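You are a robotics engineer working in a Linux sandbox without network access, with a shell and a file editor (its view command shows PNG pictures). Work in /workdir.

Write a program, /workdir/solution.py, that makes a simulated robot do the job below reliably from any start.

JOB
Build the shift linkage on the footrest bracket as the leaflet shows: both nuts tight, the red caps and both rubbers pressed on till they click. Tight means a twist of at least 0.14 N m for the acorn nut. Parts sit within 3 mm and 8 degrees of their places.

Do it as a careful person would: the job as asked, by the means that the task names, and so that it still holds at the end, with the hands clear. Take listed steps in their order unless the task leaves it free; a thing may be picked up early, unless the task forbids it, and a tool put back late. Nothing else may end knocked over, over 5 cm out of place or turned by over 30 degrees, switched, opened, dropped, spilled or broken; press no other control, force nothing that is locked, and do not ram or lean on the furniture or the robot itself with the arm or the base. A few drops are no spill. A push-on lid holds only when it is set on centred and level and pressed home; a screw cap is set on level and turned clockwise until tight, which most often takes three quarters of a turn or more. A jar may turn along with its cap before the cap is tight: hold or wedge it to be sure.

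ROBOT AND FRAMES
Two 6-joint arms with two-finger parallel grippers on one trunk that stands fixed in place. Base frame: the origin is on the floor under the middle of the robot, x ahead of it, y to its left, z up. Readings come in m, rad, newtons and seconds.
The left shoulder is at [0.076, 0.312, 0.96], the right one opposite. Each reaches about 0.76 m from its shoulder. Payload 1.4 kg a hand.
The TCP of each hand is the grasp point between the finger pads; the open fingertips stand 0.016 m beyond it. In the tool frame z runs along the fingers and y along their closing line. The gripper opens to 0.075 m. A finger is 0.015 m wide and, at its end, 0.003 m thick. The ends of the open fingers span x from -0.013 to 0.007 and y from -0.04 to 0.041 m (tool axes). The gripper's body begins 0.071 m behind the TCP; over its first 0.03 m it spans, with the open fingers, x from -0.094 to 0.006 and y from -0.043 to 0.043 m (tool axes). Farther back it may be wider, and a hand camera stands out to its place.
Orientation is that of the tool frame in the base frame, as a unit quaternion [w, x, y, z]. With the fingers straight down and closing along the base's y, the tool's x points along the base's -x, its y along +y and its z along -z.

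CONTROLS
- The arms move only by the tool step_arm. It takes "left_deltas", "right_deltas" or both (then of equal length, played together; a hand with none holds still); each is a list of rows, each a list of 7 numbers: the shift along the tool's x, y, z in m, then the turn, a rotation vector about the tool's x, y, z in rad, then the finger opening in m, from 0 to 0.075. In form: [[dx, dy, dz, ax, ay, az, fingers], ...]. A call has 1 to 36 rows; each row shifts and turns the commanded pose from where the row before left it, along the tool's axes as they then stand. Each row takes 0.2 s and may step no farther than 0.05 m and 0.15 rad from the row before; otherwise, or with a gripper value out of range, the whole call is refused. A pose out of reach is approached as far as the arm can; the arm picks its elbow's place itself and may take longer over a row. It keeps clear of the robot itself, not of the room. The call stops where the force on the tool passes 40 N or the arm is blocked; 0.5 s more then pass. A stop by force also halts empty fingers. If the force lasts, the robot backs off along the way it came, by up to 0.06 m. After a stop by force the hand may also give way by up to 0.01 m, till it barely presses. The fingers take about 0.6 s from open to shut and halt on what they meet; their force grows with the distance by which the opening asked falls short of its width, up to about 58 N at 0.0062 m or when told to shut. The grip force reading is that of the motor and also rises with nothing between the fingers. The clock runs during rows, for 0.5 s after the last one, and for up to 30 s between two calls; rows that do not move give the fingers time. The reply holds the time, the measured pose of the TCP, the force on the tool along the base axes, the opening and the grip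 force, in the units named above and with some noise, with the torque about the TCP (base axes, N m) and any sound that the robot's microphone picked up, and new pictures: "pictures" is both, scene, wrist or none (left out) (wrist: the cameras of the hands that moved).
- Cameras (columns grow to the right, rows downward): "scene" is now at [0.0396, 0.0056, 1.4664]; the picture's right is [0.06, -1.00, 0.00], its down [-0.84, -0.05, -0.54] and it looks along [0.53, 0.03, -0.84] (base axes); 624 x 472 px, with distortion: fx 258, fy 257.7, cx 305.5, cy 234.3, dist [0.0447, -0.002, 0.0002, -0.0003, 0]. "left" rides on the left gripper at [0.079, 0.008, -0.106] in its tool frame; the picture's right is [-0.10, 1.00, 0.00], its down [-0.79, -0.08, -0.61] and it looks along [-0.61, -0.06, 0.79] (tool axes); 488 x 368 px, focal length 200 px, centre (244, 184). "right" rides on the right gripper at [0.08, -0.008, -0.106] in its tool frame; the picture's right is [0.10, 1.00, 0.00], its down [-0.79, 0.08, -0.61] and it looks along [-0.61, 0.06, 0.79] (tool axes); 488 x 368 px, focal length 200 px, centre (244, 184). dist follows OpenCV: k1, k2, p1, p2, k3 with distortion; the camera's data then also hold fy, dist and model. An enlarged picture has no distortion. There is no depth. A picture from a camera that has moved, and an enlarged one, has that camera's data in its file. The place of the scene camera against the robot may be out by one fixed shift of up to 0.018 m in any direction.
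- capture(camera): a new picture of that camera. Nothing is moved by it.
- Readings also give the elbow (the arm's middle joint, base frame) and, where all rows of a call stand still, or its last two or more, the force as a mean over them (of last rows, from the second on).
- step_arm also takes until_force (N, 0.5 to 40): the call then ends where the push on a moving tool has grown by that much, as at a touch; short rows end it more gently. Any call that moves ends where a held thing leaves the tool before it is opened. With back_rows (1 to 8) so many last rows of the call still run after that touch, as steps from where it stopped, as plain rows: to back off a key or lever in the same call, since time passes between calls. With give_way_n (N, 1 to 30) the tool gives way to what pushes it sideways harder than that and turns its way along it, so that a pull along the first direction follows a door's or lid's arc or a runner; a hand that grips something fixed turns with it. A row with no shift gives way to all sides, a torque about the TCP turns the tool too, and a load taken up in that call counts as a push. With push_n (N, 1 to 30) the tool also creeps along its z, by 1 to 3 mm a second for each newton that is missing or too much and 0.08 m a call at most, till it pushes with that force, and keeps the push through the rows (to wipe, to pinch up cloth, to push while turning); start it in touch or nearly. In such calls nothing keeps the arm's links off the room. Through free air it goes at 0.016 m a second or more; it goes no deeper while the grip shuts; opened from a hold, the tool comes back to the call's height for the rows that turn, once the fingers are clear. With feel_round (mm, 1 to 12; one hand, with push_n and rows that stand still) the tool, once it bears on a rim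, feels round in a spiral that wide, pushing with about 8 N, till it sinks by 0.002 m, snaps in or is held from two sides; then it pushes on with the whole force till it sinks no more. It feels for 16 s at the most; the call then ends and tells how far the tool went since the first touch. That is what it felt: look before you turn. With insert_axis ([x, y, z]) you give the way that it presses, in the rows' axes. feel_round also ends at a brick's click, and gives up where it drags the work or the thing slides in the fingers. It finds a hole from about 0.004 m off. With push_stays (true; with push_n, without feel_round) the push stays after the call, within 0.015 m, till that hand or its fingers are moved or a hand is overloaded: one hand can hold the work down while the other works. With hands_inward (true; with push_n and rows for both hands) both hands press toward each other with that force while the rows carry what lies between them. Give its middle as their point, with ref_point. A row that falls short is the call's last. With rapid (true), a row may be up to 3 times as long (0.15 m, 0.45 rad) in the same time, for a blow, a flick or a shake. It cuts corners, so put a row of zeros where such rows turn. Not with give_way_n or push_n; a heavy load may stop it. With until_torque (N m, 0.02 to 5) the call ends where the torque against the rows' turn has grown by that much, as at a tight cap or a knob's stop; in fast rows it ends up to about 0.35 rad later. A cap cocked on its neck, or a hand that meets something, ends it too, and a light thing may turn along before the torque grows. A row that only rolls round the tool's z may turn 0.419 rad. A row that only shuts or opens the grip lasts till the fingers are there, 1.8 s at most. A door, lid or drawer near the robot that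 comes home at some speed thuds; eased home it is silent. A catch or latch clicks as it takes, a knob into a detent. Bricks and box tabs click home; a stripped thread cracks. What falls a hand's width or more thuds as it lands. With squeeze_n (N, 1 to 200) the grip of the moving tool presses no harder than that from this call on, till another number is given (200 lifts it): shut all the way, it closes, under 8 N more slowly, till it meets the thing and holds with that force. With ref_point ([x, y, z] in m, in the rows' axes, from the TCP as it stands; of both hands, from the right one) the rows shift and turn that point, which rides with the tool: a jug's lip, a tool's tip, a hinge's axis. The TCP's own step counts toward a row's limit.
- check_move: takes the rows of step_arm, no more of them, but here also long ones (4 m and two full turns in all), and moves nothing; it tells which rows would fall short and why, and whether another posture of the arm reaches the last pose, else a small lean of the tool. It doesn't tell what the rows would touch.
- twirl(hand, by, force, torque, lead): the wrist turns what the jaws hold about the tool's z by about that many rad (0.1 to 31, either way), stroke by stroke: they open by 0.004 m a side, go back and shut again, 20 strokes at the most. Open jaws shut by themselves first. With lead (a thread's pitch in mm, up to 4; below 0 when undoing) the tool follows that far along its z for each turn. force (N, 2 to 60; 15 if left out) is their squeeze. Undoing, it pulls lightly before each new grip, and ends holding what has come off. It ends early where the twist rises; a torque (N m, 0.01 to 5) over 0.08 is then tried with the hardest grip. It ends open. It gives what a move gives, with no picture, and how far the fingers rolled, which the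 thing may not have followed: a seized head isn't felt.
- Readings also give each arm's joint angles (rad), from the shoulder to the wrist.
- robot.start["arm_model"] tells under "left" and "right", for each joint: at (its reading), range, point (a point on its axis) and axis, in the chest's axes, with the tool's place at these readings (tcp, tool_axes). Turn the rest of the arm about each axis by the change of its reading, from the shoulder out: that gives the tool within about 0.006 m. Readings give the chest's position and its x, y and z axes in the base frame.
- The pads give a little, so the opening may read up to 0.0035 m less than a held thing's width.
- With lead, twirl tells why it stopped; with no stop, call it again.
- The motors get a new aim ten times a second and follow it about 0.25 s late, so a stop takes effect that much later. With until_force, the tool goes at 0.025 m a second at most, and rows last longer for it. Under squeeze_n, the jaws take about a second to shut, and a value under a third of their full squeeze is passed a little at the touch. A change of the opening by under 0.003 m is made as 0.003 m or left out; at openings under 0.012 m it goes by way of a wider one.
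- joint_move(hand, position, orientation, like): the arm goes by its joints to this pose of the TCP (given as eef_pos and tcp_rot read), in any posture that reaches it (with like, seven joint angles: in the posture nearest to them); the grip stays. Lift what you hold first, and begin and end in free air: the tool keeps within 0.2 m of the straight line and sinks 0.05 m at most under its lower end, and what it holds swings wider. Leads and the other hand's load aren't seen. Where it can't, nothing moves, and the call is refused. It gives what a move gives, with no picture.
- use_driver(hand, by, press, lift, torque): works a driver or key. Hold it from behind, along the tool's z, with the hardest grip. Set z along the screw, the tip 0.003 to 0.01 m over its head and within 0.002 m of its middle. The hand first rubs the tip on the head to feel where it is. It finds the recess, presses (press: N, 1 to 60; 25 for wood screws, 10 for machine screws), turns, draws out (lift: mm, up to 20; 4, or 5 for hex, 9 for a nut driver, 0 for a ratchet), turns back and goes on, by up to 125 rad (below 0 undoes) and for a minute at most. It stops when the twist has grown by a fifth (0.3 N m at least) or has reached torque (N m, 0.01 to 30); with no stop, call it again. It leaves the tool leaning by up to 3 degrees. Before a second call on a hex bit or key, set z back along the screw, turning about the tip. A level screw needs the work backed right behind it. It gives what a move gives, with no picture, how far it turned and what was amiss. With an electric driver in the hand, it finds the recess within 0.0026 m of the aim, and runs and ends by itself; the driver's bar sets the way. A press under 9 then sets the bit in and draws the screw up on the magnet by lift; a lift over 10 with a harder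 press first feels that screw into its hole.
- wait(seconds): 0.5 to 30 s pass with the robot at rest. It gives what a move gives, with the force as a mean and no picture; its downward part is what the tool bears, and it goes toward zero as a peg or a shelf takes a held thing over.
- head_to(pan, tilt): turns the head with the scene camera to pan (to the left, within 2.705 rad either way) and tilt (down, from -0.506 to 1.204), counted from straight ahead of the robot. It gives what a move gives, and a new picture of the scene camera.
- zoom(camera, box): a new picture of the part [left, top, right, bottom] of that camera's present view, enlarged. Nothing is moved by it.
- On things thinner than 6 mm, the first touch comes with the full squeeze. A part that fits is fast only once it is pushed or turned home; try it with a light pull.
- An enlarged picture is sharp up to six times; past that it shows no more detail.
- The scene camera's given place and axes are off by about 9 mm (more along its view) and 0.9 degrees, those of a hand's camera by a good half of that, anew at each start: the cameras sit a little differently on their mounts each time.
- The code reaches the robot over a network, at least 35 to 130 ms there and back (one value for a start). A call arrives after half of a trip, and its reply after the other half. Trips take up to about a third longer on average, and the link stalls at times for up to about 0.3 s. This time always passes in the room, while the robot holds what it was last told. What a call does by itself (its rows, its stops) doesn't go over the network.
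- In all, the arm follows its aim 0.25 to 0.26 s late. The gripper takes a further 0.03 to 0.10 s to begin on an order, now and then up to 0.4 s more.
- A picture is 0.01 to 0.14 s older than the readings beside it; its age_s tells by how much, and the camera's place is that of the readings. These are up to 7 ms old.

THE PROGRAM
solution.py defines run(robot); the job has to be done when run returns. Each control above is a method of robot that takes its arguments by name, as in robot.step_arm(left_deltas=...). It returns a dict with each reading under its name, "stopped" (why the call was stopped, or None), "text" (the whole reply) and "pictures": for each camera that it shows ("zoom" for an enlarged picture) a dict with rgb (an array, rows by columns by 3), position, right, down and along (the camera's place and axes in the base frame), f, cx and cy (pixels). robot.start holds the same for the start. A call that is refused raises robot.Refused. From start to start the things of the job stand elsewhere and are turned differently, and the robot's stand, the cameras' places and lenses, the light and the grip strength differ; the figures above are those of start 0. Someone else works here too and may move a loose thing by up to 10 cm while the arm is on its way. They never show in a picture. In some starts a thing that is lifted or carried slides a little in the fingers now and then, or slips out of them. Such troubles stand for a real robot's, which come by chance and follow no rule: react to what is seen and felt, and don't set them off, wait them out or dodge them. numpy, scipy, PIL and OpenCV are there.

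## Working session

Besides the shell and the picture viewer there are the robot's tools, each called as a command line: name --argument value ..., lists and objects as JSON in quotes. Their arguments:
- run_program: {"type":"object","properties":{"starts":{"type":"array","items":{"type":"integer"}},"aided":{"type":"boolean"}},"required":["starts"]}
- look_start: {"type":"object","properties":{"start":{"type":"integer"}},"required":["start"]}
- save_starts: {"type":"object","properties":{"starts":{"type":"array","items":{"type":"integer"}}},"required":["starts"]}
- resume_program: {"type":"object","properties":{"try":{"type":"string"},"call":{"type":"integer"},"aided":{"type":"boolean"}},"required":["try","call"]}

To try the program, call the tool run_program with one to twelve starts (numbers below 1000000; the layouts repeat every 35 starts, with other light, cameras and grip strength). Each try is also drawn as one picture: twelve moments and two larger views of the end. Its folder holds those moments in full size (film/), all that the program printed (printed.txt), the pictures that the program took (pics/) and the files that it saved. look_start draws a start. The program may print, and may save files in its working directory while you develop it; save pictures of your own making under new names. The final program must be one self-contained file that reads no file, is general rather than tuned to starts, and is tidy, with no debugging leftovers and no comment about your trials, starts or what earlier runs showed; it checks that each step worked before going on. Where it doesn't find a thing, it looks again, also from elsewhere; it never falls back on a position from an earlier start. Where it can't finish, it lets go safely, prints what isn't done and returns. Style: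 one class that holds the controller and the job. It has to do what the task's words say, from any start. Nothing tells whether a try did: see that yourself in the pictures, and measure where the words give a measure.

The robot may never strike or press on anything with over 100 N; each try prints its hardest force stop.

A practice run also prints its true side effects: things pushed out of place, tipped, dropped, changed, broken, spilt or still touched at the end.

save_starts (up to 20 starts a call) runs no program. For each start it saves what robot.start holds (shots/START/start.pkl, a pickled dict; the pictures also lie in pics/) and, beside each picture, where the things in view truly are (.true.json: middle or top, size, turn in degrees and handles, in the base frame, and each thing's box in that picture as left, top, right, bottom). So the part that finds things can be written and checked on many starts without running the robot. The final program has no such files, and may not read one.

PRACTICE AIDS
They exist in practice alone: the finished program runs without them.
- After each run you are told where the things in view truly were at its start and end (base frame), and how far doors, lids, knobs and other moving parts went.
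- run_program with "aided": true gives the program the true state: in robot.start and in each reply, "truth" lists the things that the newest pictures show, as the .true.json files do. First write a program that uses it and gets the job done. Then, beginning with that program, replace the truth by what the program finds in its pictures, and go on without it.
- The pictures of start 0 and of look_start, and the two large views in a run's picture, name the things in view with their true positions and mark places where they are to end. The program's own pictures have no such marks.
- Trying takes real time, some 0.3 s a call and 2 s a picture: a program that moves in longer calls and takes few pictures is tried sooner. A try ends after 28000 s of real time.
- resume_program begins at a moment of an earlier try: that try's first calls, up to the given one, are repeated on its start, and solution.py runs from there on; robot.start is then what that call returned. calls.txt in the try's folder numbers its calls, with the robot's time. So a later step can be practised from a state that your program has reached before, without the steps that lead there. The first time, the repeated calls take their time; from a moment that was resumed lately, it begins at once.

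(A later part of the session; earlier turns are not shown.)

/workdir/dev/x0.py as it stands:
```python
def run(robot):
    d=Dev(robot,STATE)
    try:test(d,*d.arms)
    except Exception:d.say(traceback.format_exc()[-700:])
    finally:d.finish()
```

```bash
cd /workdir; cat src/f_arm.py src/g_plan.py src/h_steps.py
```

```text
# ---------------------------------------------------------------- where an arm truly is

# An arm's faults: six joint offsets, six joint sags, and a step each for base, tool and play.
PLAY = np.r_[1.5, 1.5, 1.2, np.full(3, 0.3 * DEG)]
USUAL_FAULTS = np.r_[np.zeros(7), -0.3, -0.6, -0.75, np.zeros(20)] * DEG
FAULT_SPREAD = np.r_[np.array([0.6, 1.2, 1, 2.3, 1.4, 2.3, 0.01, 1, 1, 1, 1, 0.01]) * DEG,
                     12, 12, 12, 0.3 * DEG, 0.3 * DEG, 1.2 * DEG, 1, 1, 1, np.full(3, 0.2 * DEG), PLAY]
STIFFNESS = np.repeat((80e3, 10e3), 3)  # N mm for each rad by which a joint's aim leads its reading


def make_arm(hand, chain):
    side = 1 if hand == "left" else -1
    return Record(hand=hand, side=side, chain=chain, q=chain.at, base=EYE, mount=None, opening=75, held=None,
                  faults=USUAL_FAULTS.copy(), doubt=np.diag(FAULT_SPREAD ** 2), strain=np.zeros(6),
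                  parked=backward(chain, pose([230, side * 500, 1000]) @ downward(side * 0.5)))


def joint_errors(arm, q, faults):
    T, J = forward(arm.chain, q)
    weight = apply(T, [-35, 0, -120]) - T[..., :3, 3]
    load = J[..., 2, :] + J[..., 3, :] * weight[..., 1:2] - J[..., 4, :] * weight[..., :1]
    return faults[..., :6] + faults[..., 6:12] * load / 300


def true_pose(arm, q=None, faults=None):
    q, faults = arm.q if q is None else q, arm.faults if faults is None else faults
    T = forward(arm.chain, q + joint_errors(arm, q, faults))[0]
    return nudged(nudged(arm.base, faults[..., 12:18]) @ T @ nudged(EYE, faults[..., 18:24]), faults[..., 24:])


def joints_for(arm, T):
    """The joint readings at which the tool truly stands at T; NaN where it cannot."""
    base, tool, play = arm.faults[12:].reshape(3, 6)
    q = backward(arm.chain, inv(nudged(arm.base, base)) @ nudged(T, -play) @ inv(nudged(EYE, tool)))
    return q - joint_errors(arm, np.nan_to_num(q), arm.faults)


def load_slopes(arm, point):
    """The joint torques that make the tool push along, and twist about, the work frame's axes at a point."""
    steps = gap(true_pose(arm) @ pose(point), true_pose(arm, arm.q + np.eye(6) * 1e-3) @ pose(point))
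    return steps * 1e3


def strain_for(arm, force, point):
    return load_slopes(arm, point)[:, 2] * -force / STIFFNESS


def fault_slopes(arm):
    return gap(true_pose(arm), true_pose(arm, faults=arm.faults + np.diag(FAULT_SPREAD) / 100)).T / FAULT_SPREAD * 100


def pose_doubt(arm):
    slopes = fault_slopes(arm)
    return slopes @ arm.doubt @ slopes.T


def note_motion(arm, q):
    """Takes new joint readings; what was known about the play fades as the joints move."""
    travel = abs(q - arm.q).sum()
    if travel > 1e-3:
        keep = np.r_[np.ones(24), np.full(6, 0.96 * np.exp(-travel / 0.8))]
        arm.faults = arm.faults * keep
        arm.doubt = arm.doubt * np.outer(keep, keep) + np.diag((1 - keep ** 2) * FAULT_SPREAD ** 2)
    arm.q = q


def note_sighting(arm, T, information):
    """A Kalman update of the faults by a tool pose that match has found."""
    before = pose_doubt(arm)
    after = np.linalg.inv(np.linalg.inv(before) + information)
    gain = arm.doubt @ fault_slopes(arm).T @ np.linalg.inv(before)
    arm.faults = arm.faults + gain @ gap(true_pose(arm), T)
    arm.faults[24:] += gap(true_pose(arm), T)
    arm.doubt = arm.doubt - gain @ (before - after) @ gain.T


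# ---------------------------------------------------------------- planning

MAP_CORNER, MAP_SIZE = np.array([-260, -600]), np.array([720, 1200])
MARGINS = np.array([2, 4, 7, 12, 18])


def height_maps(things, clutter):
    """Heights of everything on the bench, widened by each of the margins."""
    heights = clutter.copy()
    tray = np.round(rectangle(297, 657, (25, 0), 18) - MAP_CORNER).astype(np.int32)
    cv2.fillConvexPoly(heights, tray, 0)
    cv2.polylines(heights, [tray], True, 8, 3)
    tops = [apply(T, s.corners) for shape, T in things for s in shape.solids]
    for corners in tops:
        layer = np.full_like(heights, MAT_LEVEL)
        hull = cv2.convexHull(np.round(corners[:, :2] - MAP_CORNER).astype(np.int32))
        np.maximum(heights, cv2.fillConvexPoly(layer, hull, int(round(corners[:, 2].max()))), out=heights)
    maps = [heights]
    for growth in np.diff(MARGINS, prepend=0):
        maps.append(grown(maps[-1], int(growth)))
    return np.array(maps[1:])


def overhead(maps, points, margins):
    """How high the points are above the maps with the given margin indices."""
    cells = np.clip(np.round(points[..., :2] - MAP_CORNER).astype(int), 0, MAP_SIZE - 1)
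    return points[..., 2] - maps[margins, cells[..., 1], cells[..., 0]]


def posture_cost(arm, q):
    room, elbow = joint_room(arm.chain, q), np.nan_to_num(q[..., 2])
    cost = np.maximum(0, 1 - room / 0.35) ** 2 + 2 * np.maximum(0, 1 - elbow / 1.0) ** 2
    return np.where((room > 0.07) & (elbow > 0.42), cost, np.inf)


def stance_cost(arm, maps, T, opening, rise):
    """The cost of working with the tool at T after coming straight down by rise; inf where it cannot."""
    cost = np.where((abs(T[..., 2, 1]) < 0.7) & (T[..., 2, 2] < 0.05), 0.0, np.inf)
    for height in (0, rise):
        if np.isfinite(cost).any():
            cost[np.isfinite(cost)] += posture_cost(arm, joints_for(arm, raised(T[np.isfinite(cost)], height))) / 2
    good, opening = np.flatnonzero(np.isfinite(cost)), np.broadcast_to(opening, cost.shape)
    for chunk in np.array_split(good, len(good) // 500 + 1):
        placed = apply(T.reshape(-1, 4, 4)[chunk], hand_points(opening.flat[chunk]))
        close = [(overhead(maps, placed, HAND_MARGINS + k) < (3.5 + 2 * k) * HAND_MARGINS).sum(1) for k in range(3)]
        cost.flat[chunk] += np.where(close[0], np.inf, 0.1 * np.sqrt(close[1:]).sum(0))
    return cost


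def best_turns(arm, maps, places, symmetry, grips, widths, gaps, rise, stroke=0):
    """For each place of a part and each grip: the least cost, with its tool pose and opening.

    With a stroke, the hand also has to be free to turn clockwise by that angle.
    """
    T = places[:, None, None] @ turns(symmetry) @ grips[:, None]
    cost = np.array([stance_cost(arm, maps, T, widths[:, None] + extra, rise) + 0.8 * k for k, extra in enumerate(gaps)])
    if stroke:
        cost = np.mean([np.roll(cost, k, -1) for k in range(round(stroke * symmetry / 2 / np.pi) + 1)], 0)
        cost += 6 * (1 + T[..., 2, 2])
    best = cost.min(0).argmin(-1)[..., None]
    cost = np.take_along_axis(cost, best[None], -1)[..., 0]
    return Record(cost=cost.min(0), opening=widths + np.array(gaps)[cost.argmin(0)],
                  tool=np.take_along_axis(T, best[..., None, None], 2)[:, :, 0])


def transfers(arms, maps, kind, way, starts, goals, goal_symmetry, rise, stroke=0):
    """The cheapest way to carry a part from each start to each goal in one grip."""
    plans = {}
    for arm in arms:
        pick = best_turns(arm, maps, starts, kind.symmetry, way.grips, way.widths, (15, 8), 45)
        usable = np.flatnonzero(np.isfinite(pick.cost).any(0))
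        if len(usable):
            place = best_turns(arm, maps, goals, goal_symmetry, way.grips[usable], way.widths[usable], (8,), rise, stroke)
            cost = (pick.cost + way.costs)[:, None, usable] + place.cost
            for (i, j), k in np.ndenumerate(cost.argmin(-1)):
                if cost[i, j, k] < (plans[i, j].cost if (i, j) in plans else np.inf):
                    first, last = pick.tool[i, usable[k]], place.tool[j, k]
                    plans[i, j] = Record(cost=cost[i, j, k], arm=arm, width=way.widths[usable[k]],
                                         opening=pick.opening[i, usable[k]], pick=first, place=last,
                                         goal=last @ inv(first) @ starts[i])
    return plans


def free_places(maps, kind, way):
    """Poses on the tray at which a part can be set down for a new grip."""
    spots = [[x, y, 0] for x, y in product((-85, -20, 50), (-270, -200, -80, 0, 80, 190, 260))]
    places = (pose(spots)[:, None] @ turns(18 if way.turned else 1) @ way.pose).reshape(-1, 4, 4)
    points = apply(places, kind.shape.points[::8]) * [1, 1, 0]
    return places[(overhead(maps, points, 2) >= 0).all(1)]


def plan_step(arms, maps, part, step, seat):
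    """The next transfer for a step: to the seat, or else to a place from where a new grip gets there."""
    kind, start, goal = KINDS[part.kind], part.pose[None], raised(seat, step.short)[None]
    needs = step.turns, step.rise, STROKE if part.kind == "nut" else 0
    plans = [Record(**vars(plan), way=None, total=plan.cost)
             for plan in transfers(arms, maps, kind, part.way, start, goal, *needs).values()]
    for way in () if plans and plans[0].cost < 3 else kind.rests:
        places = free_places(maps, kind, way)
        onward = transfers(arms, maps, kind, way, places, goal, *needs)
        if onward:
            places, costs = places[[i for i, _ in onward]], [plan.cost for plan in onward.values()]
            for (_, j), plan in transfers(arms, maps, kind, part.way, start, places, kind.symmetry, 30).items():
                plans.append(Record(**vars(plan), way=way, total=plan.cost + costs[j] + 1.5))
    if not plans:
        raise RuntimeError(f"no grip brings the {part.kind} to its place")
    return min(plans, key=lambda plan: plan.total)


def shun(way, grip):
    """Makes a grip that has failed, and those like it, a later choice."""
    way.costs = way.costs + (np.linalg.norm(gap(way.grips, grip)[:, 3:], axis=1) < 0.2)


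def drawn_back(T, distance):
    """A tool pose moved upward at right angles to the fingers' closing line."""
    return pose(distance * unit(EZ - T[2, 1] * T[:3, 1])) @ T


def aligned(T, goal, free):
    """The goal for a part at T; a free part keeps its own turn about its axis."""
    if not free:
        return goal
    normal = np.cross(T[:3, 2], goal[:3, 2])
    return pose(goal[:3, 3], rot(unit(normal) * np.arctan2(np.linalg.norm(normal), T[:3, 2] @ goal[:3, 2])) @ T[:3, :3])


def rod_pose(eye, other, rise):
    """The rod with its first eye at a point and its second toward another point, higher by rise."""
    along = unit(eye - other - rise * EZ)
    across = unit(np.cross(along, EZ))
    return pose(eye - 70 * along, np.transpose([across, along, np.cross(across, along)]))


def plan_press(arms, maps, top, rise):
    """An arm, and its tool's pose with the shut fingertips on a point."""
    yaws, leans = np.meshgrid(np.arange(ROUND) * 2 * np.pi / ROUND, np.arange(0, 41, 10) * DEG)
    tips = np.multiply.outer(np.where(leans > 0, 5, 0.5), EX) + 16 * EZ
    T = (pose(top) @ downward(yaws, leans) @ pose(-tips)).reshape(-1, 4, 4)
    costs = np.array([stance_cost(arm, maps, T, 0, rise) + 4 * (1 + T[:, 2, 2]) for arm in arms])
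    if not np.isfinite(costs.min()):
        raise RuntimeError("no hand can get on top of the part")
    hand, best = np.unravel_index(costs.argmin(), costs.shape)
    return arms[hand], T[best]


def line(A, B, spacing=20):
    step = gap(A, B)
    count = int(max(np.linalg.norm(step[:3]) / spacing, np.linalg.norm(step[3:]) / 0.1)) + 2
    return nudged(A, np.outer(np.linspace(0, 1, count), step))


def joint_line(arm, a, b):
    fine = forward(arm.chain, np.linspace(a, b, 21))[0]
    steps = gap(fine[:-1], fine[1:])
    count = max(np.linalg.norm(steps[:, :3], axis=1).max() / 25, np.linalg.norm(steps[:, 3:], axis=1).max() / 0.11)
    return np.linspace(a, b, int(20 * count) + 2)


def route(arm, maps, goal):
    """Joint readings from here to a pose: straight up as far as needed, across, and straight down."""
    points = hand_points(arm.opening)
    if arm.held:
        points = np.vstack([points, apply(arm.held.pose, arm.held.shape.points[::12])])

    def clearance(path):
        path = np.vstack([np.linspace(a, b, 3) for a, b in zip(path, path[1:])])
        return overhead(maps, apply(true_pose(arm, path), points), 3).min()

    def climbs(T):
        paths = [joints_for(arm, line(T, raised(T, height))) for height in (0, 25, 50, 80, 120, 160)]
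        return [path for path in paths if joint_room(arm.chain, path).min() > 0.02 and path[:, 2].min() > 0.25]

    pairs = sorted(product(climbs(true_pose(arm)) or [arm.q[None]], climbs(goal)), key=lambda pair: sum(map(len, pair)))
    for lift, (up, down) in product((0, 0.25, 0.5), pairs):
        shoulder = np.eye(6)[1] * -lift
        stops = np.array([up[-1], up[-1] + shoulder, down[-1] + shoulder, down[-1]] if lift else [up[-1], down[-1]])
        if np.isfinite(stops).all():
            across = np.vstack([joint_line(arm, a, b) for a, b in zip(stops, stops[1:])])
            if clearance(across) > 14:
                return np.vstack([up[:-1], across, down[-2::-1]])
    raise RuntimeError(f"the {arm.hand} arm finds no free way")


# ---------------------------------------------------------------- the job

def make_step(name, kind, on, seat, entry, snug=None, short=0, turns=None):
    """A part that goes down a stud to its seat, which is given in the frame of an earlier step's part.

    The stud stands entry above the seat and fits closely from snug down; the hand lets go short of the seat.
    The part may go on at so many turns of heading.
    """
    return Record(name=name, kind=kind, on=on, seat=pose(seat), entry=entry, snug=snug or entry, short=short,
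                  rise=entry - short + 20, turns=turns or KINDS[kind].symmetry)


STEPS = [
    make_step("bushing", "bushing", None, (*PIVOT, 26), 29.8),
    make_step("lever", "lever", None, (*PIVOT, 30), 25.8, snug=12),
    make_step("washer", "washer", None, (*PIVOT, 42), 13.8, short=4),
    make_step("shift arm", "arm", None, (*SHAFT, 26), 29.8, snug=16.7),
    make_step("pivot nut", "nut", None, (*PIVOT, 45), 10.8, turns=ROUND),
    make_step("shaft nut", "nut", None, (*SHAFT, 45), 10.8, turns=ROUND),
    make_step("rod", "rod", "shift arm", (-CRANK, 70, 16), 16.3, turns=1),
    make_step("lever's cap", "cap", "lever", (-CRANK, 0, 20), 8),
    make_step("shift arm's cap", "cap", "shift arm", (-CRANK, 0, 24), 8.4),
    make_step("peg rubber", "peg rubber", None, (*POST, 26), 80.5, short=15),
    make_step("toe rubber", "toe rubber", "lever", (*TOE, 12), 36, short=8),
]


PLAN_AREA = (-190, 370, -460, 460)
CALIBRATION_STANCES = [((-70, 110, 170), -0.2, 0.25), ((-90, -40, 110), -0.9, 0.1), ((-100, -60, 100), 0.4, 0.6),
                       ((-10, 230, 150), -1.3, 0.3), ((-70, -30, 170), -0.3, 0.8)]
TRIES = 10
STROKE = 60 * DEG
PITCH = 1.5
THREAD_START = 8.5
TAPS = [(0, 4), (0, 7), (1.2, 5), (-1.2, 5), (0, 12), (2.4, 6), (-2.4, 6)]  # shift of the aim, push in N
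TIGHT = 0.14
PUSH_FITS = ("cap", "peg rubber", "toe rubber")
GAINS = np.repeat((0.65, 0.45), 3)
SPRING = 0.5  # N for each mm by which the tool is aimed into what it touches
SEARCH_ORDER = ["cap", "bushing", "lever", "peg rubber", "arm", "rod", "toe rubber", "washer", "nut"]
HELD_DOUBT = spread((1, 0.3, 1), (0.008, 0.03, 0.02))
SLIDE_DOUBT = spread((3, 0.3, 3), (0.02, 0.1, 0.03))
LOOSE_LEVER_DOUBT = spread((0.05, 0.05, 0.5), (0.02, 0.03, 0.04))
SWIVEL_DOUBT = spread(0.01, (0.0001, 0.0001, 0.03))
```

```bash
cd /workdir; sed -n 1,280p src/i_ctrl.py
```

```text
class Fitter:
    """Drives the robot through the job."""

    def __init__(self, robot):
        self.robot = robot
        self.readings, self.clicks = {}, 0
        chest = np.array(robot.start["chest position"])
        self.arms = [make_arm(hand, make_chain(robot.start["arm_model"][hand], chest)) for hand in HANDS]
        self.head = self.clutter = self.maps = None
        self.loose, self.built, self.empty_spots = [], {}, []
        self.take_in(robot.start)

    # ------------------------------------------------------------ talking to the robot

    def call(self, name, **arguments):
        try:
            reply = getattr(self.robot, name)(**arguments)
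        except self.robot.Refused as refusal:
            raise RuntimeError(f"the robot refused: {refusal}") from refusal
        self.take_in(reply)
        return reply

    def take_in(self, reply):
        self.readings.update(reply)
        self.clicks += len(re.findall(r"heard:.*(?:snap|click)", reply["text"]))
        for arm in self.arms:
            q = backward(arm.chain, self.read_pose(arm))
            note_motion(arm, q if np.isfinite(q).all() else np.delete(self.reading(arm, "joint angles"), 2))

    def reading(self, arm, name):
        return np.array(self.readings[f"{arm.hand}_{name}"])

    def width(self, arm):
        return 1000 * float(self.reading(arm, "width"))

    def read_pose(self, arm):
        R = Rotation.from_quat(np.roll(self.reading(arm, "tcp_rot"), -1)).as_matrix()
        return pose(self.reading(arm, "eef_pos") * 1000, R)

    def picture(self, camera):
        return make_view(self.call("capture", camera=camera)["pictures"][camera])

    def zoom(self, camera, view, pixel, factor):
        half = view.size / 2 / factor
        middle = np.clip(pixel, half, view.size - half)
        return make_view(self.call("zoom", camera=camera, box=[*map(float, middle - half), *map(float, middle + half)])
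                         ["pictures"]["zoom"])

    # ------------------------------------------------------------ moving

    def follow(self, arm, path, **options):
        """Plays a path of joint readings as steps of the tool; returns why it was stopped, or None."""
        if not np.isfinite(path).all():
            raise RuntimeError(f"the {arm.hand} arm cannot reach that far")
        poses = forward(arm.chain, path + arm.strain)[0]
        steps = inv(poses[:-1]) @ poses[1:]
        rows = np.c_[steps[:, :3, 3] / 1000, rotvec(steps[:, :3, :3]),
                     np.full(len(steps), 0 if arm.held else arm.opening / 1000)]
        for first in range(0, len(rows), 36):
            reply = self.call("step_arm", **{f"{arm.hand}_deltas": rows[first:first + 36].tolist()}, **options)
            if arm.held and self.width(arm) < arm.held.width / 2:
                lost, arm.held, arm.opening, arm.strain = arm.held, None, 0, np.zeros(6)
                raise RuntimeError(f"the {lost.kind} has slipped out of the fingers")
            if reply["stopped"]:
                arm.strain = np.zeros(6)
                return reply["stopped"]
        arm.strain = arm.strain + path[-1] - arm.q
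        return None

    def move(self, arm, goal, spacing=10, push=0, point=(0, 0, 0)):
        """Goes straight to a pose, and presses down at a point of the tool by push newtons more."""
        path = joints_for(arm, line(true_pose(arm), goal, spacing))
        return self.follow(arm, path + np.linspace(0, strain_for(arm, push, point), len(path)))

    def stand(self, arm, rows=1, **options):
        return self.follow(arm, np.tile(arm.q, (rows + 1, 1)), **options)

    def relax(self, arm):
        """Takes back what the joints' aims have run ahead while the tool was held up."""
        self.follow(arm, np.linspace(arm.q, arm.q - arm.strain, 4))

    def travel(self, arm, goal):
        arm.strain = np.zeros(6)
        stop = self.follow(arm, route(arm, self.maps, goal))
        arm.strain = np.zeros(6)
        if stop:
            raise RuntimeError(f"the {arm.hand} arm was stopped on its way: {stop}")

    def park(self, arm):
        if abs(arm.q - arm.parked).max() > 0.1:
            self.travel(arm, true_pose(arm, arm.parked))

    def open_hand(self, arm, opening):
        arm.held, arm.opening = None, opening
        self.stand(arm, 2)

    def settle(self, arm, goal, tolerance):
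        """Corrects by the joint readings until the tool is near a goal; True if it was there already."""
        for count in range(6):
            error = gap(true_pose(arm), goal)
            if (abs(error) < np.repeat(tolerance, (2, 1, 3))).all():
                return count == 0
            self.move(arm, nudged(true_pose(arm), error * np.where(abs(error) > np.repeat((3, 0.02), 3), 1, GAINS)))
        return False

    def guide(self, arm, aim, tolerance, part=None):
        """Corrects and looks until the tool is where aim() wants it."""
        for _ in range(4):
            if self.settle(arm, aim(), tolerance):
                return
            self.look(arm, part)

    # ------------------------------------------------------------ seeing

    def find_station(self):
        """Finds the station with the head camera and tells the arms where they stand."""
        for arm in self.arms:
            self.follow(arm, joint_line(arm, arm.q, arm.parked))
        for pan in (0.15, -0.25, 0.55):
            wide = make_view(self.call("head_to", pan=pan, tilt=0.98)["pictures"]["scene"])
            view = self.zoom("scene", wide, wide.centre, 465 / wide.f)
            station = target(STATION, EYE)
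            guesses = [inv(view.pose) @ turn(EZ, pan - 0.15) @ pose([x, y, 744]) @ turn(EZ, yaw + 0.15 - pan)
                       for x, y, yaw in product((400, 480, 560), (-80, 20, 120, 220), (-0.06, 0, 0.06))]
            self.head, _ = find_carrier([view], inv(guesses[16]), spread(200, 0.3), EYE, [station], (), guesses, 45, 2)
            if station.score > 0.3:
                self.head_views()
                work = view.pose @ inv(self.head)
                for arm in self.arms:
                    arm.base = pose(self.head[:3, 3]) @ turn(EZ, -heading(work)) @ pose(-view.pose[:3, 3])
                return
        raise RuntimeError("the bracket is not in sight")

    def head_views(self):
        wide = self.picture("scene")
        views = [self.zoom("scene", wide, wide.centre, 465 / wide.f)]
        for spot in product((-70, 130), (-290, 0, 290), (0,)):
            views.append(self.zoom("scene", wide, project(wide, apply(inv(self.head), spot)), 1400 / wide.f))
        self.head, _ = match(views, self.head, spread(20, 0.03), EYE, [target(STATION, EYE)], reaches=(20, 15, 11, 8, 5, 3, 2))
        return views

    def survey(self):
        for arm in self.arms:
            self.park(arm)
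        views = self.head_views()
        plan = plan_view(views, self.head, PLAN_AREA)
        tints = tint_maps(plan)
        self.clutter = clutter_map(plan, tints)
        self.loose = self.find_parts(plan, tints, views[1:])
        self.update_maps()

    def find_parts(self, plan, tints, views):
        """The parts that are still loose. One that is no longer where it was last seen is searched for."""
        def cover(shape, T):
            return grown(silhouette(plan, shape, inv(plan.pose) @ T), 3)

        def tint(kind):
            return tints.get(kind, tints["any"]) * (taken == 0)

        taken = grown(bulky(tints["any"] > 0.5), 3)
        for part in self.built.values():
            taken |= cover(part.shape, part.pose)
        wanted, found = [step.kind for step in STEPS if step.name not in self.built], []
        for part in self.loose + [make_part(kind, pose(spot), KINDS[kind].rests[0]) for kind, spot in PERCHES.items()]:
            if part.kind in wanted:
                before = part.merit
                rate(part, plan, tints.get(part.kind, tints["any"]), views, self.head)
                if part.merit > max(before - 0.25, 0.7):
                    wanted.remove(part.kind)
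                    found.append(part)
                    taken |= cover(part.shape, part.pose)
        taken |= cover(FIXTURES, EYE)
        for kind in sorted(wanted, key=SEARCH_ORDER.index):
            parts = candidates(plan, tint(kind), kind)
            for part in parts:
                rate(part, plan, tint(kind), views, self.head)
            best = max(parts, default=None, key=lambda part: part.merit - 0.3 * sum(
                np.linalg.norm(part.pose[:3, 3] - spot) < 10 for spot in self.empty_spots))
            if best and best.merit > 0.8:
                found.append(best)
                taken |= cover(best.shape, best.pose)
        return found

    def update_maps(self, without=None):
        parts = [part for part in [*self.loose, *self.built.values()] if part is not without]
        self.maps = height_maps([(STATION, EYE)] + [(part.shape, part.pose) for part in parts], self.clutter)

    def calibrate(self, arm):
        """Finds the hand camera on its tool, and the arm's faults from views of the station."""
        self.open_hand(arm, 75)
        wide = self.picture(arm.hand)
        nominal = pose([79.5, 7.8 * arm.side, -106.2], (inv(self.read_pose(arm)) @ wide.pose)[:3, :3])
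        view = self.zoom(arm.hand, wide, (244, 230), 2.2)
        arm.mount, score = find_mount([(view, self.width(arm))], nominal)
        seen = 0
        for spot, yaw, lean in CALIBRATION_STANCES:
            T = pose(np.multiply(spot, [1, arm.side, 1])) @ downward(yaw * arm.side, lean)
            if np.isfinite(stance_cost(arm, self.maps, T[None], 75, 0)[0]):
                self.travel(arm, T)
                seen += self.look(arm, close=False) > 0.35
        self.park(arm)
        if seen < 2:
            raise RuntimeError(f"the {arm.hand} hand's camera does not find the bracket")

    def look(self, arm, part=None, close=True):
        """Updates the poses of the tool, of what it holds, of what is built and of one loose part.

        Parts that are marked as astray are searched for. Returns the station's score.
        """
        views = [self.picture(arm.hand)]
        T, doubt = true_pose(arm), pose_doubt(arm)
        screens = hand_screens(self.width(arm))
        things = [*self.built.values(), *filter(None, [arm.held])]
        station = target(STATION, EYE)
        targets = [station] + [target(p.shape, p.pose, p.doubt, riding=p is arm.held) for p in things]
        start = find_tool(views[0], T, doubt, arm.mount, targets, screens)
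        if part:
            guesses = sweep_level(views[0], start @ arm.mount, part, moved(screens, inv(arm.mount)),
                                  5 if part.score else 18)
            tries = [target(part.shape, guess, level_doubt(part)) for guess in guesses]
            for attempt in tries:
                match(views, start, spread(0, 0), arm.mount, [attempt], screens, (4, 3, 2))
            things.append(part)
            targets.append(max(tries, key=lambda t: t.score, default=target(part.shape, part.pose)))
        if close:
            focus = mouth(part, inv(start)) if part else mouth(arm.held, EYE) if arm.held else [0, 0, 18]
            views.append(self.zoom(arm.hand, views[0], project(views[0], apply(inv(arm.mount), focus)), 2.6))
        T, information = match(views, T, doubt, arm.mount, targets, screens, (4, 3, 2, 2), start)
        if arm.held and targets[len(self.built) + 1].score < 0.8 * arm.held.score:
            arm.held.astray = SLIDE_DOUBT
        lost = [(thing, found) for thing, found in zip(things, targets[1:]) if thing.astray is not None]
        for thing, found in lost:
            refit(views, T, arm.mount, found, targets, screens, thing.astray)
            thing.astray, thing.pose = None, found.pose
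        if lost:
            T, information = match(views, true_pose(arm), doubt, arm.mount, targets, screens, (3, 2, 2), T)
        if station.score > 0.3:
            note_sighting(arm, T, information)
        for thing, found in zip(things, targets[1:]):
            thing.score = found.score
            if found.score > 0.3 and found.doubt is not None:
                thing.pose = found.pose
                if thing is part:
                    thing.pose = true_pose(arm) @ inv(T) @ found.pose
                elif thing is arm.held:
                    thing.pose = along_sight(thing, found.pose, arm.mount[:3, 3], T[2, :3])
        return station.score

    # ------------------------------------------------------------ handling

    def pick(self, part, plan):
        arm, grip, surveyed = plan.arm, inv(part.pose) @ plan.pick, part.pose
        arm.opening = plan.opening
        self.update_maps()
        self.travel(arm, drawn_back(plan.pick, 45))
        self.look(arm, part)
        for distance, tolerance in ((30, (3, 5, 0.02)), (10, (1.8, 3, 0.015)), (0, (1.2, 1, 0.012))):
            self.guide(arm, lambda: drawn_back(part.pose @ grip, distance), tolerance, part)
            if part.score < 0.3 or (abs(gap(surveyed, part.pose)) > np.repeat((15, 0.3), 3)).any():
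                self.loose = [other for other in self.loose if other is not part]
                self.empty_spots.append(surveyed[:3, 3])
                self.move(arm, drawn_back(true_pose(arm), 45 - distance))
                raise RuntimeError(f"the {part.kind} is not where it was seen")
        arm.opening = 0
        self.stand(arm, 3, squeeze_n=KINDS[part.kind].squeeze)
        if abs(self.width(arm) - plan.width + 1) > 4:
            self.open_hand(arm, plan.opening)
            self.move(arm, drawn_back(true_pose(arm), 45))
            raise RuntimeError(f"the fingers did not shut on the {part.kind}")
        self.look(arm, part)
        offset = (inv(true_pose(arm)) @ part.pose @ grip)[:3, 3] * [1, 0, 1]
        arm.held, arm.opening = make_part(part.kind, pose(offset) @ inv(grip)), self.width(arm)
        arm.held.grip, arm.held.doubt, arm.held.width = arm.held.pose, HELD_DOUBT, plan.width
        self.loose = [other for other in self.loose if other is not part]
        self.update_maps()
        self.move(arm, raised(true_pose(arm), 25))
        self.look(arm)

    def holder(self, arm, part, goal, free=False):
        """The tool pose that brings a part which rides with the tool to a goal."""
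```

```bash
cd /workdir; sed -n 281,560p src/i_ctrl.py; cat dev/hooks.py dev/r1.py dev/build.py
```

```text
        return aligned(true_pose(arm) @ part.pose, goal, free) @ inv(part.pose)

    def height_over(self, arm, part, goal):
        return (true_pose(arm) @ part.pose)[2, 3] - goal[2, 3]

    def let_go(self, arm, rise):
        self.relax(arm)
        self.open_hand(arm, arm.held.width + 9)
        self.move(arm, drawn_back(true_pose(arm), rise))

    def set_down(self, arm, goal):
        free = KINDS[arm.held.kind].symmetry == ROUND
        self.travel(arm, raised(goal, 30) @ inv(arm.held.grip))
        self.look(arm)
        for height, tolerance in ((10, (3, 3, 0.015)), (0, (3, 0.8, 0.012))):
            self.guide(arm, lambda: self.holder(arm, arm.held, raised(goal, height), free), tolerance)
        self.let_go(arm, 45)

    def line_up(self, arm, part, seat, height, free=False):
        self.guide(arm, lambda: self.holder(arm, part, raised(seat(), height), free), (1, 1.5, 0.01))

    def feed(self, arm, part, seat, bottom, free, stride, forces):
        """Lowers a part toward a height over its seat, in line with it; False if it is held up.

        Where it is held up, the push grows in steps of forces[0] to forces[1].
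        """
        height, force = self.height_over(arm, part, seat()), 0
        while height > bottom and force < forces[1] and not self.clicks:
            drop, push = (0, forces[0]) if force > 2 else (np.clip(height - bottom + 1, 2, stride), 0)
            error = gap(true_pose(arm), self.holder(arm, part, raised(seat(), height), free)) * GAINS
            self.move(arm, nudged(raised(true_pose(arm), -drop), error), 3, push, part.pose[:3, 3])
            self.look(arm)
            before, height = height, self.height_over(arm, part, seat())
            force = max(0, force + push + SPRING * (drop - before + height))
        return height <= bottom or self.clicks > 0

    def tap_on(self, arm, seat, height, enter, free):
        """Lines the held part up over a stud's top and lets it enter.

        Where it meets the top instead, it is lifted and aimed nearer to or farther from the camera.
        """
        part = arm.held
        for shift, force in TAPS:
            T = true_pose(arm)
            sight = apply(T, part.pose[:3, 3]) - apply(T, arm.mount[:3, 3])
            part.pose, part.doubt = pose(shift * unit(sight * [1, 1, 0]) @ T[:3, :3]) @ part.pose, None
            self.line_up(arm, part, seat, height + 3.5, free)
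            if enter(force):
                return
            self.relax(arm)
            self.move(arm, self.holder(arm, part, raised(seat(), height + 6), free))
            part.doubt = HELD_DOUBT
            self.look(arm)
        raise RuntimeError(f"the {part.kind} does not go on")

    def swing(self, arm, axis, angle, **options):
        """Sets the fingers, then turns the tool about an upright axis through a point."""
        angles = np.r_[0, np.linspace(0, angle, int(abs(angle) / 0.12) + 2)]
        spins = pose(axis) @ turn(EZ, angles) @ pose(-axis)
        return self.follow(arm, joints_for(arm, spins @ true_pose(arm)), **options)

    def twist(self, arm):
        """The wrist's torque against a clockwise turn."""
        return -self.reading(arm, "torque") @ self.read_pose(arm)[:3, 2]

    def catch_thread(self, arm, step, force):
        """Turns the nut by one stroke under a push; True if it then stands a light pull."""
        seat = self.seat(step)
        self.feed(arm, arm.held, lambda: seat, 0, True, 2.5, (1, force))
        if self.height_over(arm, arm.held, seat) > step.entry - 0.3:
            return False
        self.swing(arm, seat[:3, 3], -STROKE)
        self.relax(arm)
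        before = self.height_over(arm, arm.held, seat)
        self.move(arm, true_pose(arm), push=-6, point=arm.held.pose[:3, 3])
        caught = self.height_over(arm, arm.held, seat) < before + 3
        if caught:
            self.relax(arm)
        else:
            arm.strain = np.zeros(6)
            self.swing(arm, seat[:3, 3], STROKE)
        return caught

    def tighten(self, arm, axis, idle):
        """Turns on by small steps; True once the nut has twice borne well over the twist that is asked for."""
        firm = 0
        for _ in range(10):
            self.swing(arm, axis, -0.03, squeeze_n=45)
            self.stand(arm, 2)
            firm += self.twist(arm) - idle > 1.5 * TIGHT
            if firm == 2:
                return True
        return False

    def screw_down(self, arm, seat):
        """Turns the held nut, which has caught its thread, down stroke by stroke until it is tight."""
        nut, axis = arm.held, seat[:3, 3]
        height, idle = THREAD_START, []
        start = pose(axis) @ turn(EZ, STROKE) @ pose(-axis) @ self.holder(arm, nut, seat, free=True)
        for count in range(60):
            turned = gap(true_pose(arm), start)[5]
            height = max(0, height - PITCH * turned / 2 / np.pi)
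            arm.held, arm.opening, arm.strain = None, nut.width + 11, np.zeros(6)
            self.swing(arm, axis, turned)
            if count % 4 == 0:
                self.look(arm)
            self.settle(arm, raised(start, height), (1.8, 1.5, 0.03))
            arm.held = nut
            if not self.swing(arm, axis, -STROKE, until_torque=TIGHT, squeeze_n=20):
                idle.append(self.twist(arm))
            elif self.tighten(arm, axis, np.median(idle or [0.05])):
                arm.strain = np.zeros(6)
                return
        raise RuntimeError("the nut does not get tight")

    def hook_on(self, arm, step, flip):
        """Lowers the rod aslant onto the lever's pin, draws the lever round by it and finds the other pin."""
        def seat(first, rise):
            pins = [np.r_[apply(self.built[name].pose, [-CRANK, 0, 0])[:2], 42] for name in ("lever", "shift arm")]
            return rod_pose(pins[first], pins[1 - first], rise) @ turn(EZ, flip + first * np.pi)

        for aim in (lambda: seat(0, 6), lambda: seat(1, -6)):
            self.tap_on(arm, aim, step.entry - 0.5,
                        lambda force: self.feed(arm, arm.held, aim, step.entry - 3.5, False, 2.5, (1, force + 2)), False)
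        self.feed(arm, arm.held, lambda: seat(1, 0), 1, False, 4, (2, 10))
        return seat(1, 0)

    def press_home(self, step):
        """Presses a part that stands on its stud with the shut fingertips until it clicks."""
        part = self.built[step.name]
        seat, length = self.seat(step), part.shape.points[:, 2].max()
        height = part.pose[2, 3] - seat[2, 3]
        self.update_maps(without=part)
        arm, T = plan_press(self.arms, self.maps, apply(seat, length * EZ), height + 20)
        for other in self.arms:
            if other is not arm:
                self.park(other)
        self.update_maps()
        arm.opening = 0
        self.travel(arm, raised(T, height + 20))
        self.look(arm)
        under = Record(pose=inv(T) @ seat)
        self.line_up(arm, under, lambda: self.seat(step), height + 5, True)
        self.feed(arm, under, lambda: self.seat(step), -8, True, 5, (4, 32))
        self.relax(arm)
        self.move(arm, raised(true_pose(arm), 30))
        if not self.clicks:
            raise RuntimeError("it has not clicked")
        part.pose, part.fast = aligned(part.pose, self.seat(step), True), True
        self.look(arm)
        self.update_maps()

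    def seat(self, step):
        return (self.built[step.on].pose if step.on else EYE) @ step.seat

    def place(self, step, plan):
        arm, part, free = plan.arm, plan.arm.held, step.turns == ROUND
        self.clicks = 0
        flip = heading(inv(self.seat(step)) @ plan.goal)
        flip -= wrap(flip, 2 * np.pi / step.turns)

        def seat():
            return self.seat(step) @ turn(EZ, flip)

        self.travel(arm, raised(plan.goal, step.rise) @ inv(part.pose))
        if step.kind == "rod" or step.on == "lever":
            self.built["lever"].astray = spread(0, (0, 0, 0.1))
        if step.kind == "cap":
            self.built[step.on].doubt = SWIVEL_DOUBT
        self.look(arm)
        if step.kind == "rod":
            final = self.hook_on(arm, step, flip)
        else:
            if step.kind == "nut":
                self.tap_on(arm, seat, step.entry, lambda force: self.catch_thread(arm, step, force), free)
                self.screw_down(arm, seat())
            else:
                for height in sorted({step.entry, step.snug}, reverse=True):
                    self.tap_on(arm, seat, height,
                                lambda force: self.feed(arm, part, seat, height - 3, free, 2.5, (1, force)), free)
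                self.feed(arm, part, seat, step.short + 1, free, 7, (3, 12 if step.kind in PUSH_FITS else 30))
            final = aligned(true_pose(arm) @ part.pose, seat(), free)
        height = max(0, self.height_over(arm, part, final)) if step.kind in PUSH_FITS else 0
        built = self.built[step.name] = make_part(step.kind, raised(final, height))
        self.let_go(arm, 40)
        if step.name == "pivot nut":
            lever = self.built["lever"]
            lever.pose, lever.doubt = STEPS[1].seat @ turn(EZ, heading(lever.pose)), SWIVEL_DOUBT
        built.doubt = LOOSE_LEVER_DOUBT if step.kind == "lever" else None
        built.astray = spread((0.3, 0.3, 3), (0.03, 0.03, 0.05))
        self.look(arm)
        self.update_maps()
        if step.kind != "lever":
            built.pose = aligned(built.pose, final, True)
        built.fast = step.kind not in PUSH_FITS or self.clicks > 0
        self.update_maps()

    def transfer(self, step):
        """Takes a loose part to its seat, or to a place from where a new grip gets it there."""
        self.survey()
        seat = self.seat(step)
        parts = [part for part in self.loose if part.kind == step.kind]
        if not parts:
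            raise RuntimeError(f"no {step.kind} is in sight")
        part = min(parts, key=lambda part: np.linalg.norm(part.pose[:2, 3] - seat[:2, 3]))
        self.update_maps(without=part)
        plan = plan_step(self.arms, self.maps, part, step, seat)
        arm = plan.arm
        try:
            self.pick(part, plan)
            if plan.way is None:
                self.place(step, plan)
            else:
                self.set_down(arm, plan.goal)
        except RuntimeError:
            if arm.held:
                shun(part.way, inv(arm.held.grip))
                self.set_down(arm, plan.pick @ arm.held.grip)
            raise

    def carry_out(self, step):
        for _ in range(TRIES):
            try:
                if step.name not in self.built:
                    self.transfer(step)
                elif not self.built[step.name].fast:
                    self.press_home(step)
                else:
                    return
            except RuntimeError as trouble:
                print(f"{step.name}: {trouble}")
                self.clear_hands()
        raise RuntimeError(f"the {step.name} is given up")

    def clear_hands(self):
        for arm in self.arms:
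            self.relax(arm)
            if arm.held:
                self.let_go(arm, 40)
            self.park(arm)

    def prepare(self):
        self.find_station()
        self.survey()
        for arm in self.arms:
            self.calibrate(arm)

    def work(self):
        try:
            self.prepare()
            for step in STEPS:
                self.carry_out(step)
            self.clear_hands()
        except RuntimeError as trouble:
            print(trouble)
        missing = [step.name for step in STEPS if step.name not in self.built or not self.built[step.name].fast]
        print("Not done: " + ", ".join(missing) if missing else "The shift linkage is built.")


def run(robot):
    Fitter(robot).work()
import pickle,json,time,traceback,base64,zlib,copy as _copy
np.set_printoptions(suppress=True,precision=2,linewidth=220)
U=np.array([1,1,1,DEG,DEG,DEG])
def fmt(v):return '['+' '.join(f'{x:.1f}' for x in np.ravel(v))+']'
LAST=[];_match=match
def match(views,carrier,doubt,mount,targets,screens=(),*a,**k):
    r=_match(views,carrier,doubt,mount,targets,screens,*a,**k)
    if targets[0].shape is STATION:LAST[:]=views,targets,r[0],screens
    return r
class Dev(Fitter):
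    n=0;tag='';S=None
    def __init__(s,robot,state=None):
        s.looks=[];s.lines=[];s.things={};s.checks={};s.heads=[]
        if state is None:Fitter.__init__(s,robot)
        else:
            s.__dict__.update(pickle.loads(zlib.decompress(base64.b64decode(state))));s.robot=robot;s.clicks=0
            for p in [*s.loose,*s.built.values(),*[a.held for a in s.arms if a.held]]:
                p.shape=KINDS[p.kind].shape;p.astray=None;p.doubt=getattr(p,'doubt',{'lever':LOOSE_LEVER_DOUBT,'arm':SWIVEL_DOUBT}.get(p.kind))
                if p.way is not None:p.way=min(KINDS[p.kind].rests,key=lambda w:abs(w.pose-p.way.pose).sum())
            s.take_in(robot.start);s.update_maps()
    def note(s,*a):s.lines.append(f'{s.n:4d} '+' '.join(map(str,a)))
    def say(s,*a):s.note(*a);print(s.n,*a)
    def checkpoint(s,name):
        d={k:v for k,v in s.__dict__.items() if k not in('robot','looks','lines','checks','maps','seen','heads','call','truth')}
        d['readings']={k:v for k,v in s.readings.items() if k not in('pictures','text','arm_model','truth')}
        big=[s.clutter,s.things,*[x for K in KINDS.values() for x in(K.shape,*K.rests)],*[a.chain for a in s.arms]]
        s.checks[str(name)]=(s.n,_copy.deepcopy(d,{id(b):b for b in big}))
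        if isinstance(name,str):s.note('CHECKPOINT',name)
    def call(s,name,**kw):
        s.n+=1;r=Fitter.call(s,name,**kw)
        if name not in('zoom','capture'):
            h=kw.get('hand') or('left' if 'left_deltas' in kw else 'right');rows=np.array(kw.get(h+'_deltas',[[0]*7]));a=s.arms[h=='right']
            extra=[l for l in r['text'].split('\n') if not l.startswith(('time_s','left_','right_','chest','head pan','left joints','right joints','truth'))]
            s.note(name[:4],h[0],len(rows),'cmd',fmt(true_pose(a)[:3,:3]@rows[:,:3].sum(0)*1000),'at',fmt(true_pose(a)[:3,3]),'F',fmt(s.reading(a,'ft_force')),'T',s.reading(a,'torque'),'w',f"{s.reading(a,'width')*1000:.1f}/{s.reading(a,'grip_force'):.0f}",{k:v for k,v in kw.items() if 'deltas' not in k} or '',str(r['stopped'] or '')[:200],' '.join(extra)[:300])
        if r.get('truth'):
            s.truth=r['truth']
        return r
    def head_views(s):
        s.things={};call=s.call
        def spy(name,**kw):
            r=call(name,**kw)
            for t in r.get('truth') or []:s.things[t['name'],round(t['centre'][0],3),round(t['centre'][1],3)]=t
            return r
        s.call=spy
        try:V=Fitter.head_views(s)
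        finally:del s.call
        if s.S is None and s.things:s.S=station_of({'truth':list(s.things.values())})
        s.heads.append(dict(n=s.n,views=[pack(v) for v in V],head=s.head,S=s.S,things=list(s.things.values()),built={k:(p.kind,p.pose) for k,p in s.built.items()}))
        return V
    def look(s,arm,part=None,close=True):
        T0=true_pose(arm);sc=Fitter.look(s,arm,part,close);V,tg,T,scr=LAST
        names=['station']+[p.kind for p in [*s.built.values(),*filter(None,[arm.held,part])]]
        s.looks.append(dict(n=s.n,hand=arm.hand,views=[pack(v) for v in V],T=T,mount=arm.mount,width=1000*s.reading(arm,'width'),targets=[(k,t.pose,t.riding,t.score) for k,t in zip(names,tg)],loose=bool(part)))
        o=f'    look sc {sc:.2f}/{tg[0].count} d {fmt(gap(T0,T)/U)}'
        if s.built:o+=' built '+' '.join(f'{p.score:.2f}' for p in s.built.values())
        if 'lever' in s.built:o+=f" lv {heading(s.built['lever'].pose)/DEG:.1f}"
        if part:o+=f' {part.kind} {part.score:.2f} at {fmt(part.pose[:3,3])} {heading(part.pose)/DEG:.1f}'
        if arm.held:P=true_pose(arm)@arm.held.pose;o+=f' held {arm.held.score:.2f} slid {fmt(gap(arm.held.grip,arm.held.pose)/U)} at {fmt(P[:3,3])} tilt {fmt(P[:2,2]/DEG)} yaw {heading(P)/DEG:.1f}'
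        s.note(o+s.truly(arm));s.checkpoint(s.n);return sc
    def truly(s,arm):
        if not arm.held or s.S is None:return ''
        P=(true_pose(arm)@arm.held.pose)[:3,3];c=[t for t in getattr(s,'truth',[]) if NAMES.get(t['name'])==arm.held.kind]
        if not c:return ''
        t=min(c,key=lambda t:np.linalg.norm(np.array(t['centre'])*1000-s.S-P))
        return f" TRUE {fmt(np.array(t['centre'])*1000-s.S)} t{t['tilt']} y{t['yaw']+90}"
    def pick(s,part,plan):
        s.note('PICK',part.kind,plan.arm.hand,'cost',round(plan.cost,2),'relay' if plan.way else 'direct','from',fmt(part.pose[:3,3]),'z',fmt(plan.pick[:3,2]*10),'x',fmt(plan.pick[:3,0]*10),'place z',fmt(plan.place[:3,2]*10),'x',fmt(plan.place[:3,0]*10),'open',plan.opening)
        return Fitter.pick(s,part,plan)
    def place(s,step,plan):
        s.note('PLACE',step.name);Fitter.place(s,step,plan);b=s.built[step.name];s.note('BUILT',step.name,f'{b.score:.2f}',fmt(gap(s.seat(step),b.pose)/U),b.fast)
    def press_home(s,step):s.checkpoint('press '+step.name);Fitter.press_home(s,step)
    def carry_out(s,step):
        if step.name in s.built and s.built[step.name].fast:return
        s.checkpoint(step.name);s.note('STEP',step.name);Fitter.carry_out(s,step);s.finish()
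    def prepare(s):
        if s.head is None:Fitter.prepare(s)
    def survey(s):
        s.checkpoint(f'survey{s.n}');Fitter.survey(s);o=[]
        T=truth_parts(list(s.things.values()),s.S) if s.things else []
        for p in s.loose:
            m=p.shape.points.mean(0);e=min([np.linalg.norm(apply(t.pose,m)-apply(p.pose,m)) for t in T if t.kind==p.kind],default=0)
            o.append(f'{p.kind[:3]} {p.merit:.2f}'+(f'({e:.0f}mm)' if e>3 else ''))
        s.note('SURVEY',*o)
        if s.things:s.note('TRUTH',*[f"{NAMES[t['name']][:3]}{fmt(np.array(t['centre'])*1000-s.S)}t{t['tilt']:.0f}" for t in s.things.values() if t['name'] in NAMES and (abs(t['centre'][0]*1000-s.S[0])<75 and abs(t['centre'][1]*1000-s.S[1])<140 or t['tilt']>3 and 'rubber' not in t['name'])])
    def finish(s):
        open('log.txt','w').write('\n'.join(s.lines)+'\n');pickle.dump(s.looks,open('looks.pkl','wb'));pickle.dump(s.checks,open('checks.pkl','wb'));pickle.dump(s.heads,open('heads.pkl','wb'))
def pack(v):return dict(jpg=cv2.imencode('.jpg',v.rgb,[cv2.IMWRITE_JPEG_QUALITY,96,cv2.IMWRITE_JPEG_SAMPLING_FACTOR,cv2.IMWRITE_JPEG_SAMPLING_FACTOR_444])[1],f=v.f,centre=v.centre)
def station_of(r):
    for t in r['truth']:
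        if t['name']=='washer rest':return np.array(t['centre'])*1000-[-75,255,7]
_print=print
def run(robot):
    global print
    d=Dev(robot,STATE);t0=time.time()
    def print(*a):d.note('SAID',*a);_print(d.n,*a)
    try:d.work()
    except Exception:print(traceback.format_exc()[-600:])
    finally:d.checkpoint('end');d.finish();_print(f'{time.time()-t0:.0f}s real')
import sys,glob,pickle,base64,zlib
s=''.join(open(f).read() for f in sorted(glob.glob('/workdir/src/*.py')))
if len(sys.argv)>1:
    s+='\n\n'+open('/workdir/dev/hooks.py').read()+open('/workdir/dev/truth.py').read()
    st=None
    if len(sys.argv)>3:
        n,b=pickle.load(open(glob.glob(f'/workdir/runs/{sys.argv[2]}*/checks.pkl')[0],'rb'))[sys.argv[3]];b=b if isinstance(b,bytes) else pickle.dumps(b);st=base64.b64encode(zlib.compress(b)).decode();print('call',n)
    s+=f'STATE={st!r}\n'+open(f'/workdir/dev/{sys.argv[1]}.py').read()
    if 'def run(' not in open(f'/workdir/dev/{sys.argv[1]}.py').read():s+=open('/workdir/dev/x0.py').read()
open('/workdir/solution.py','w').write(s)
```

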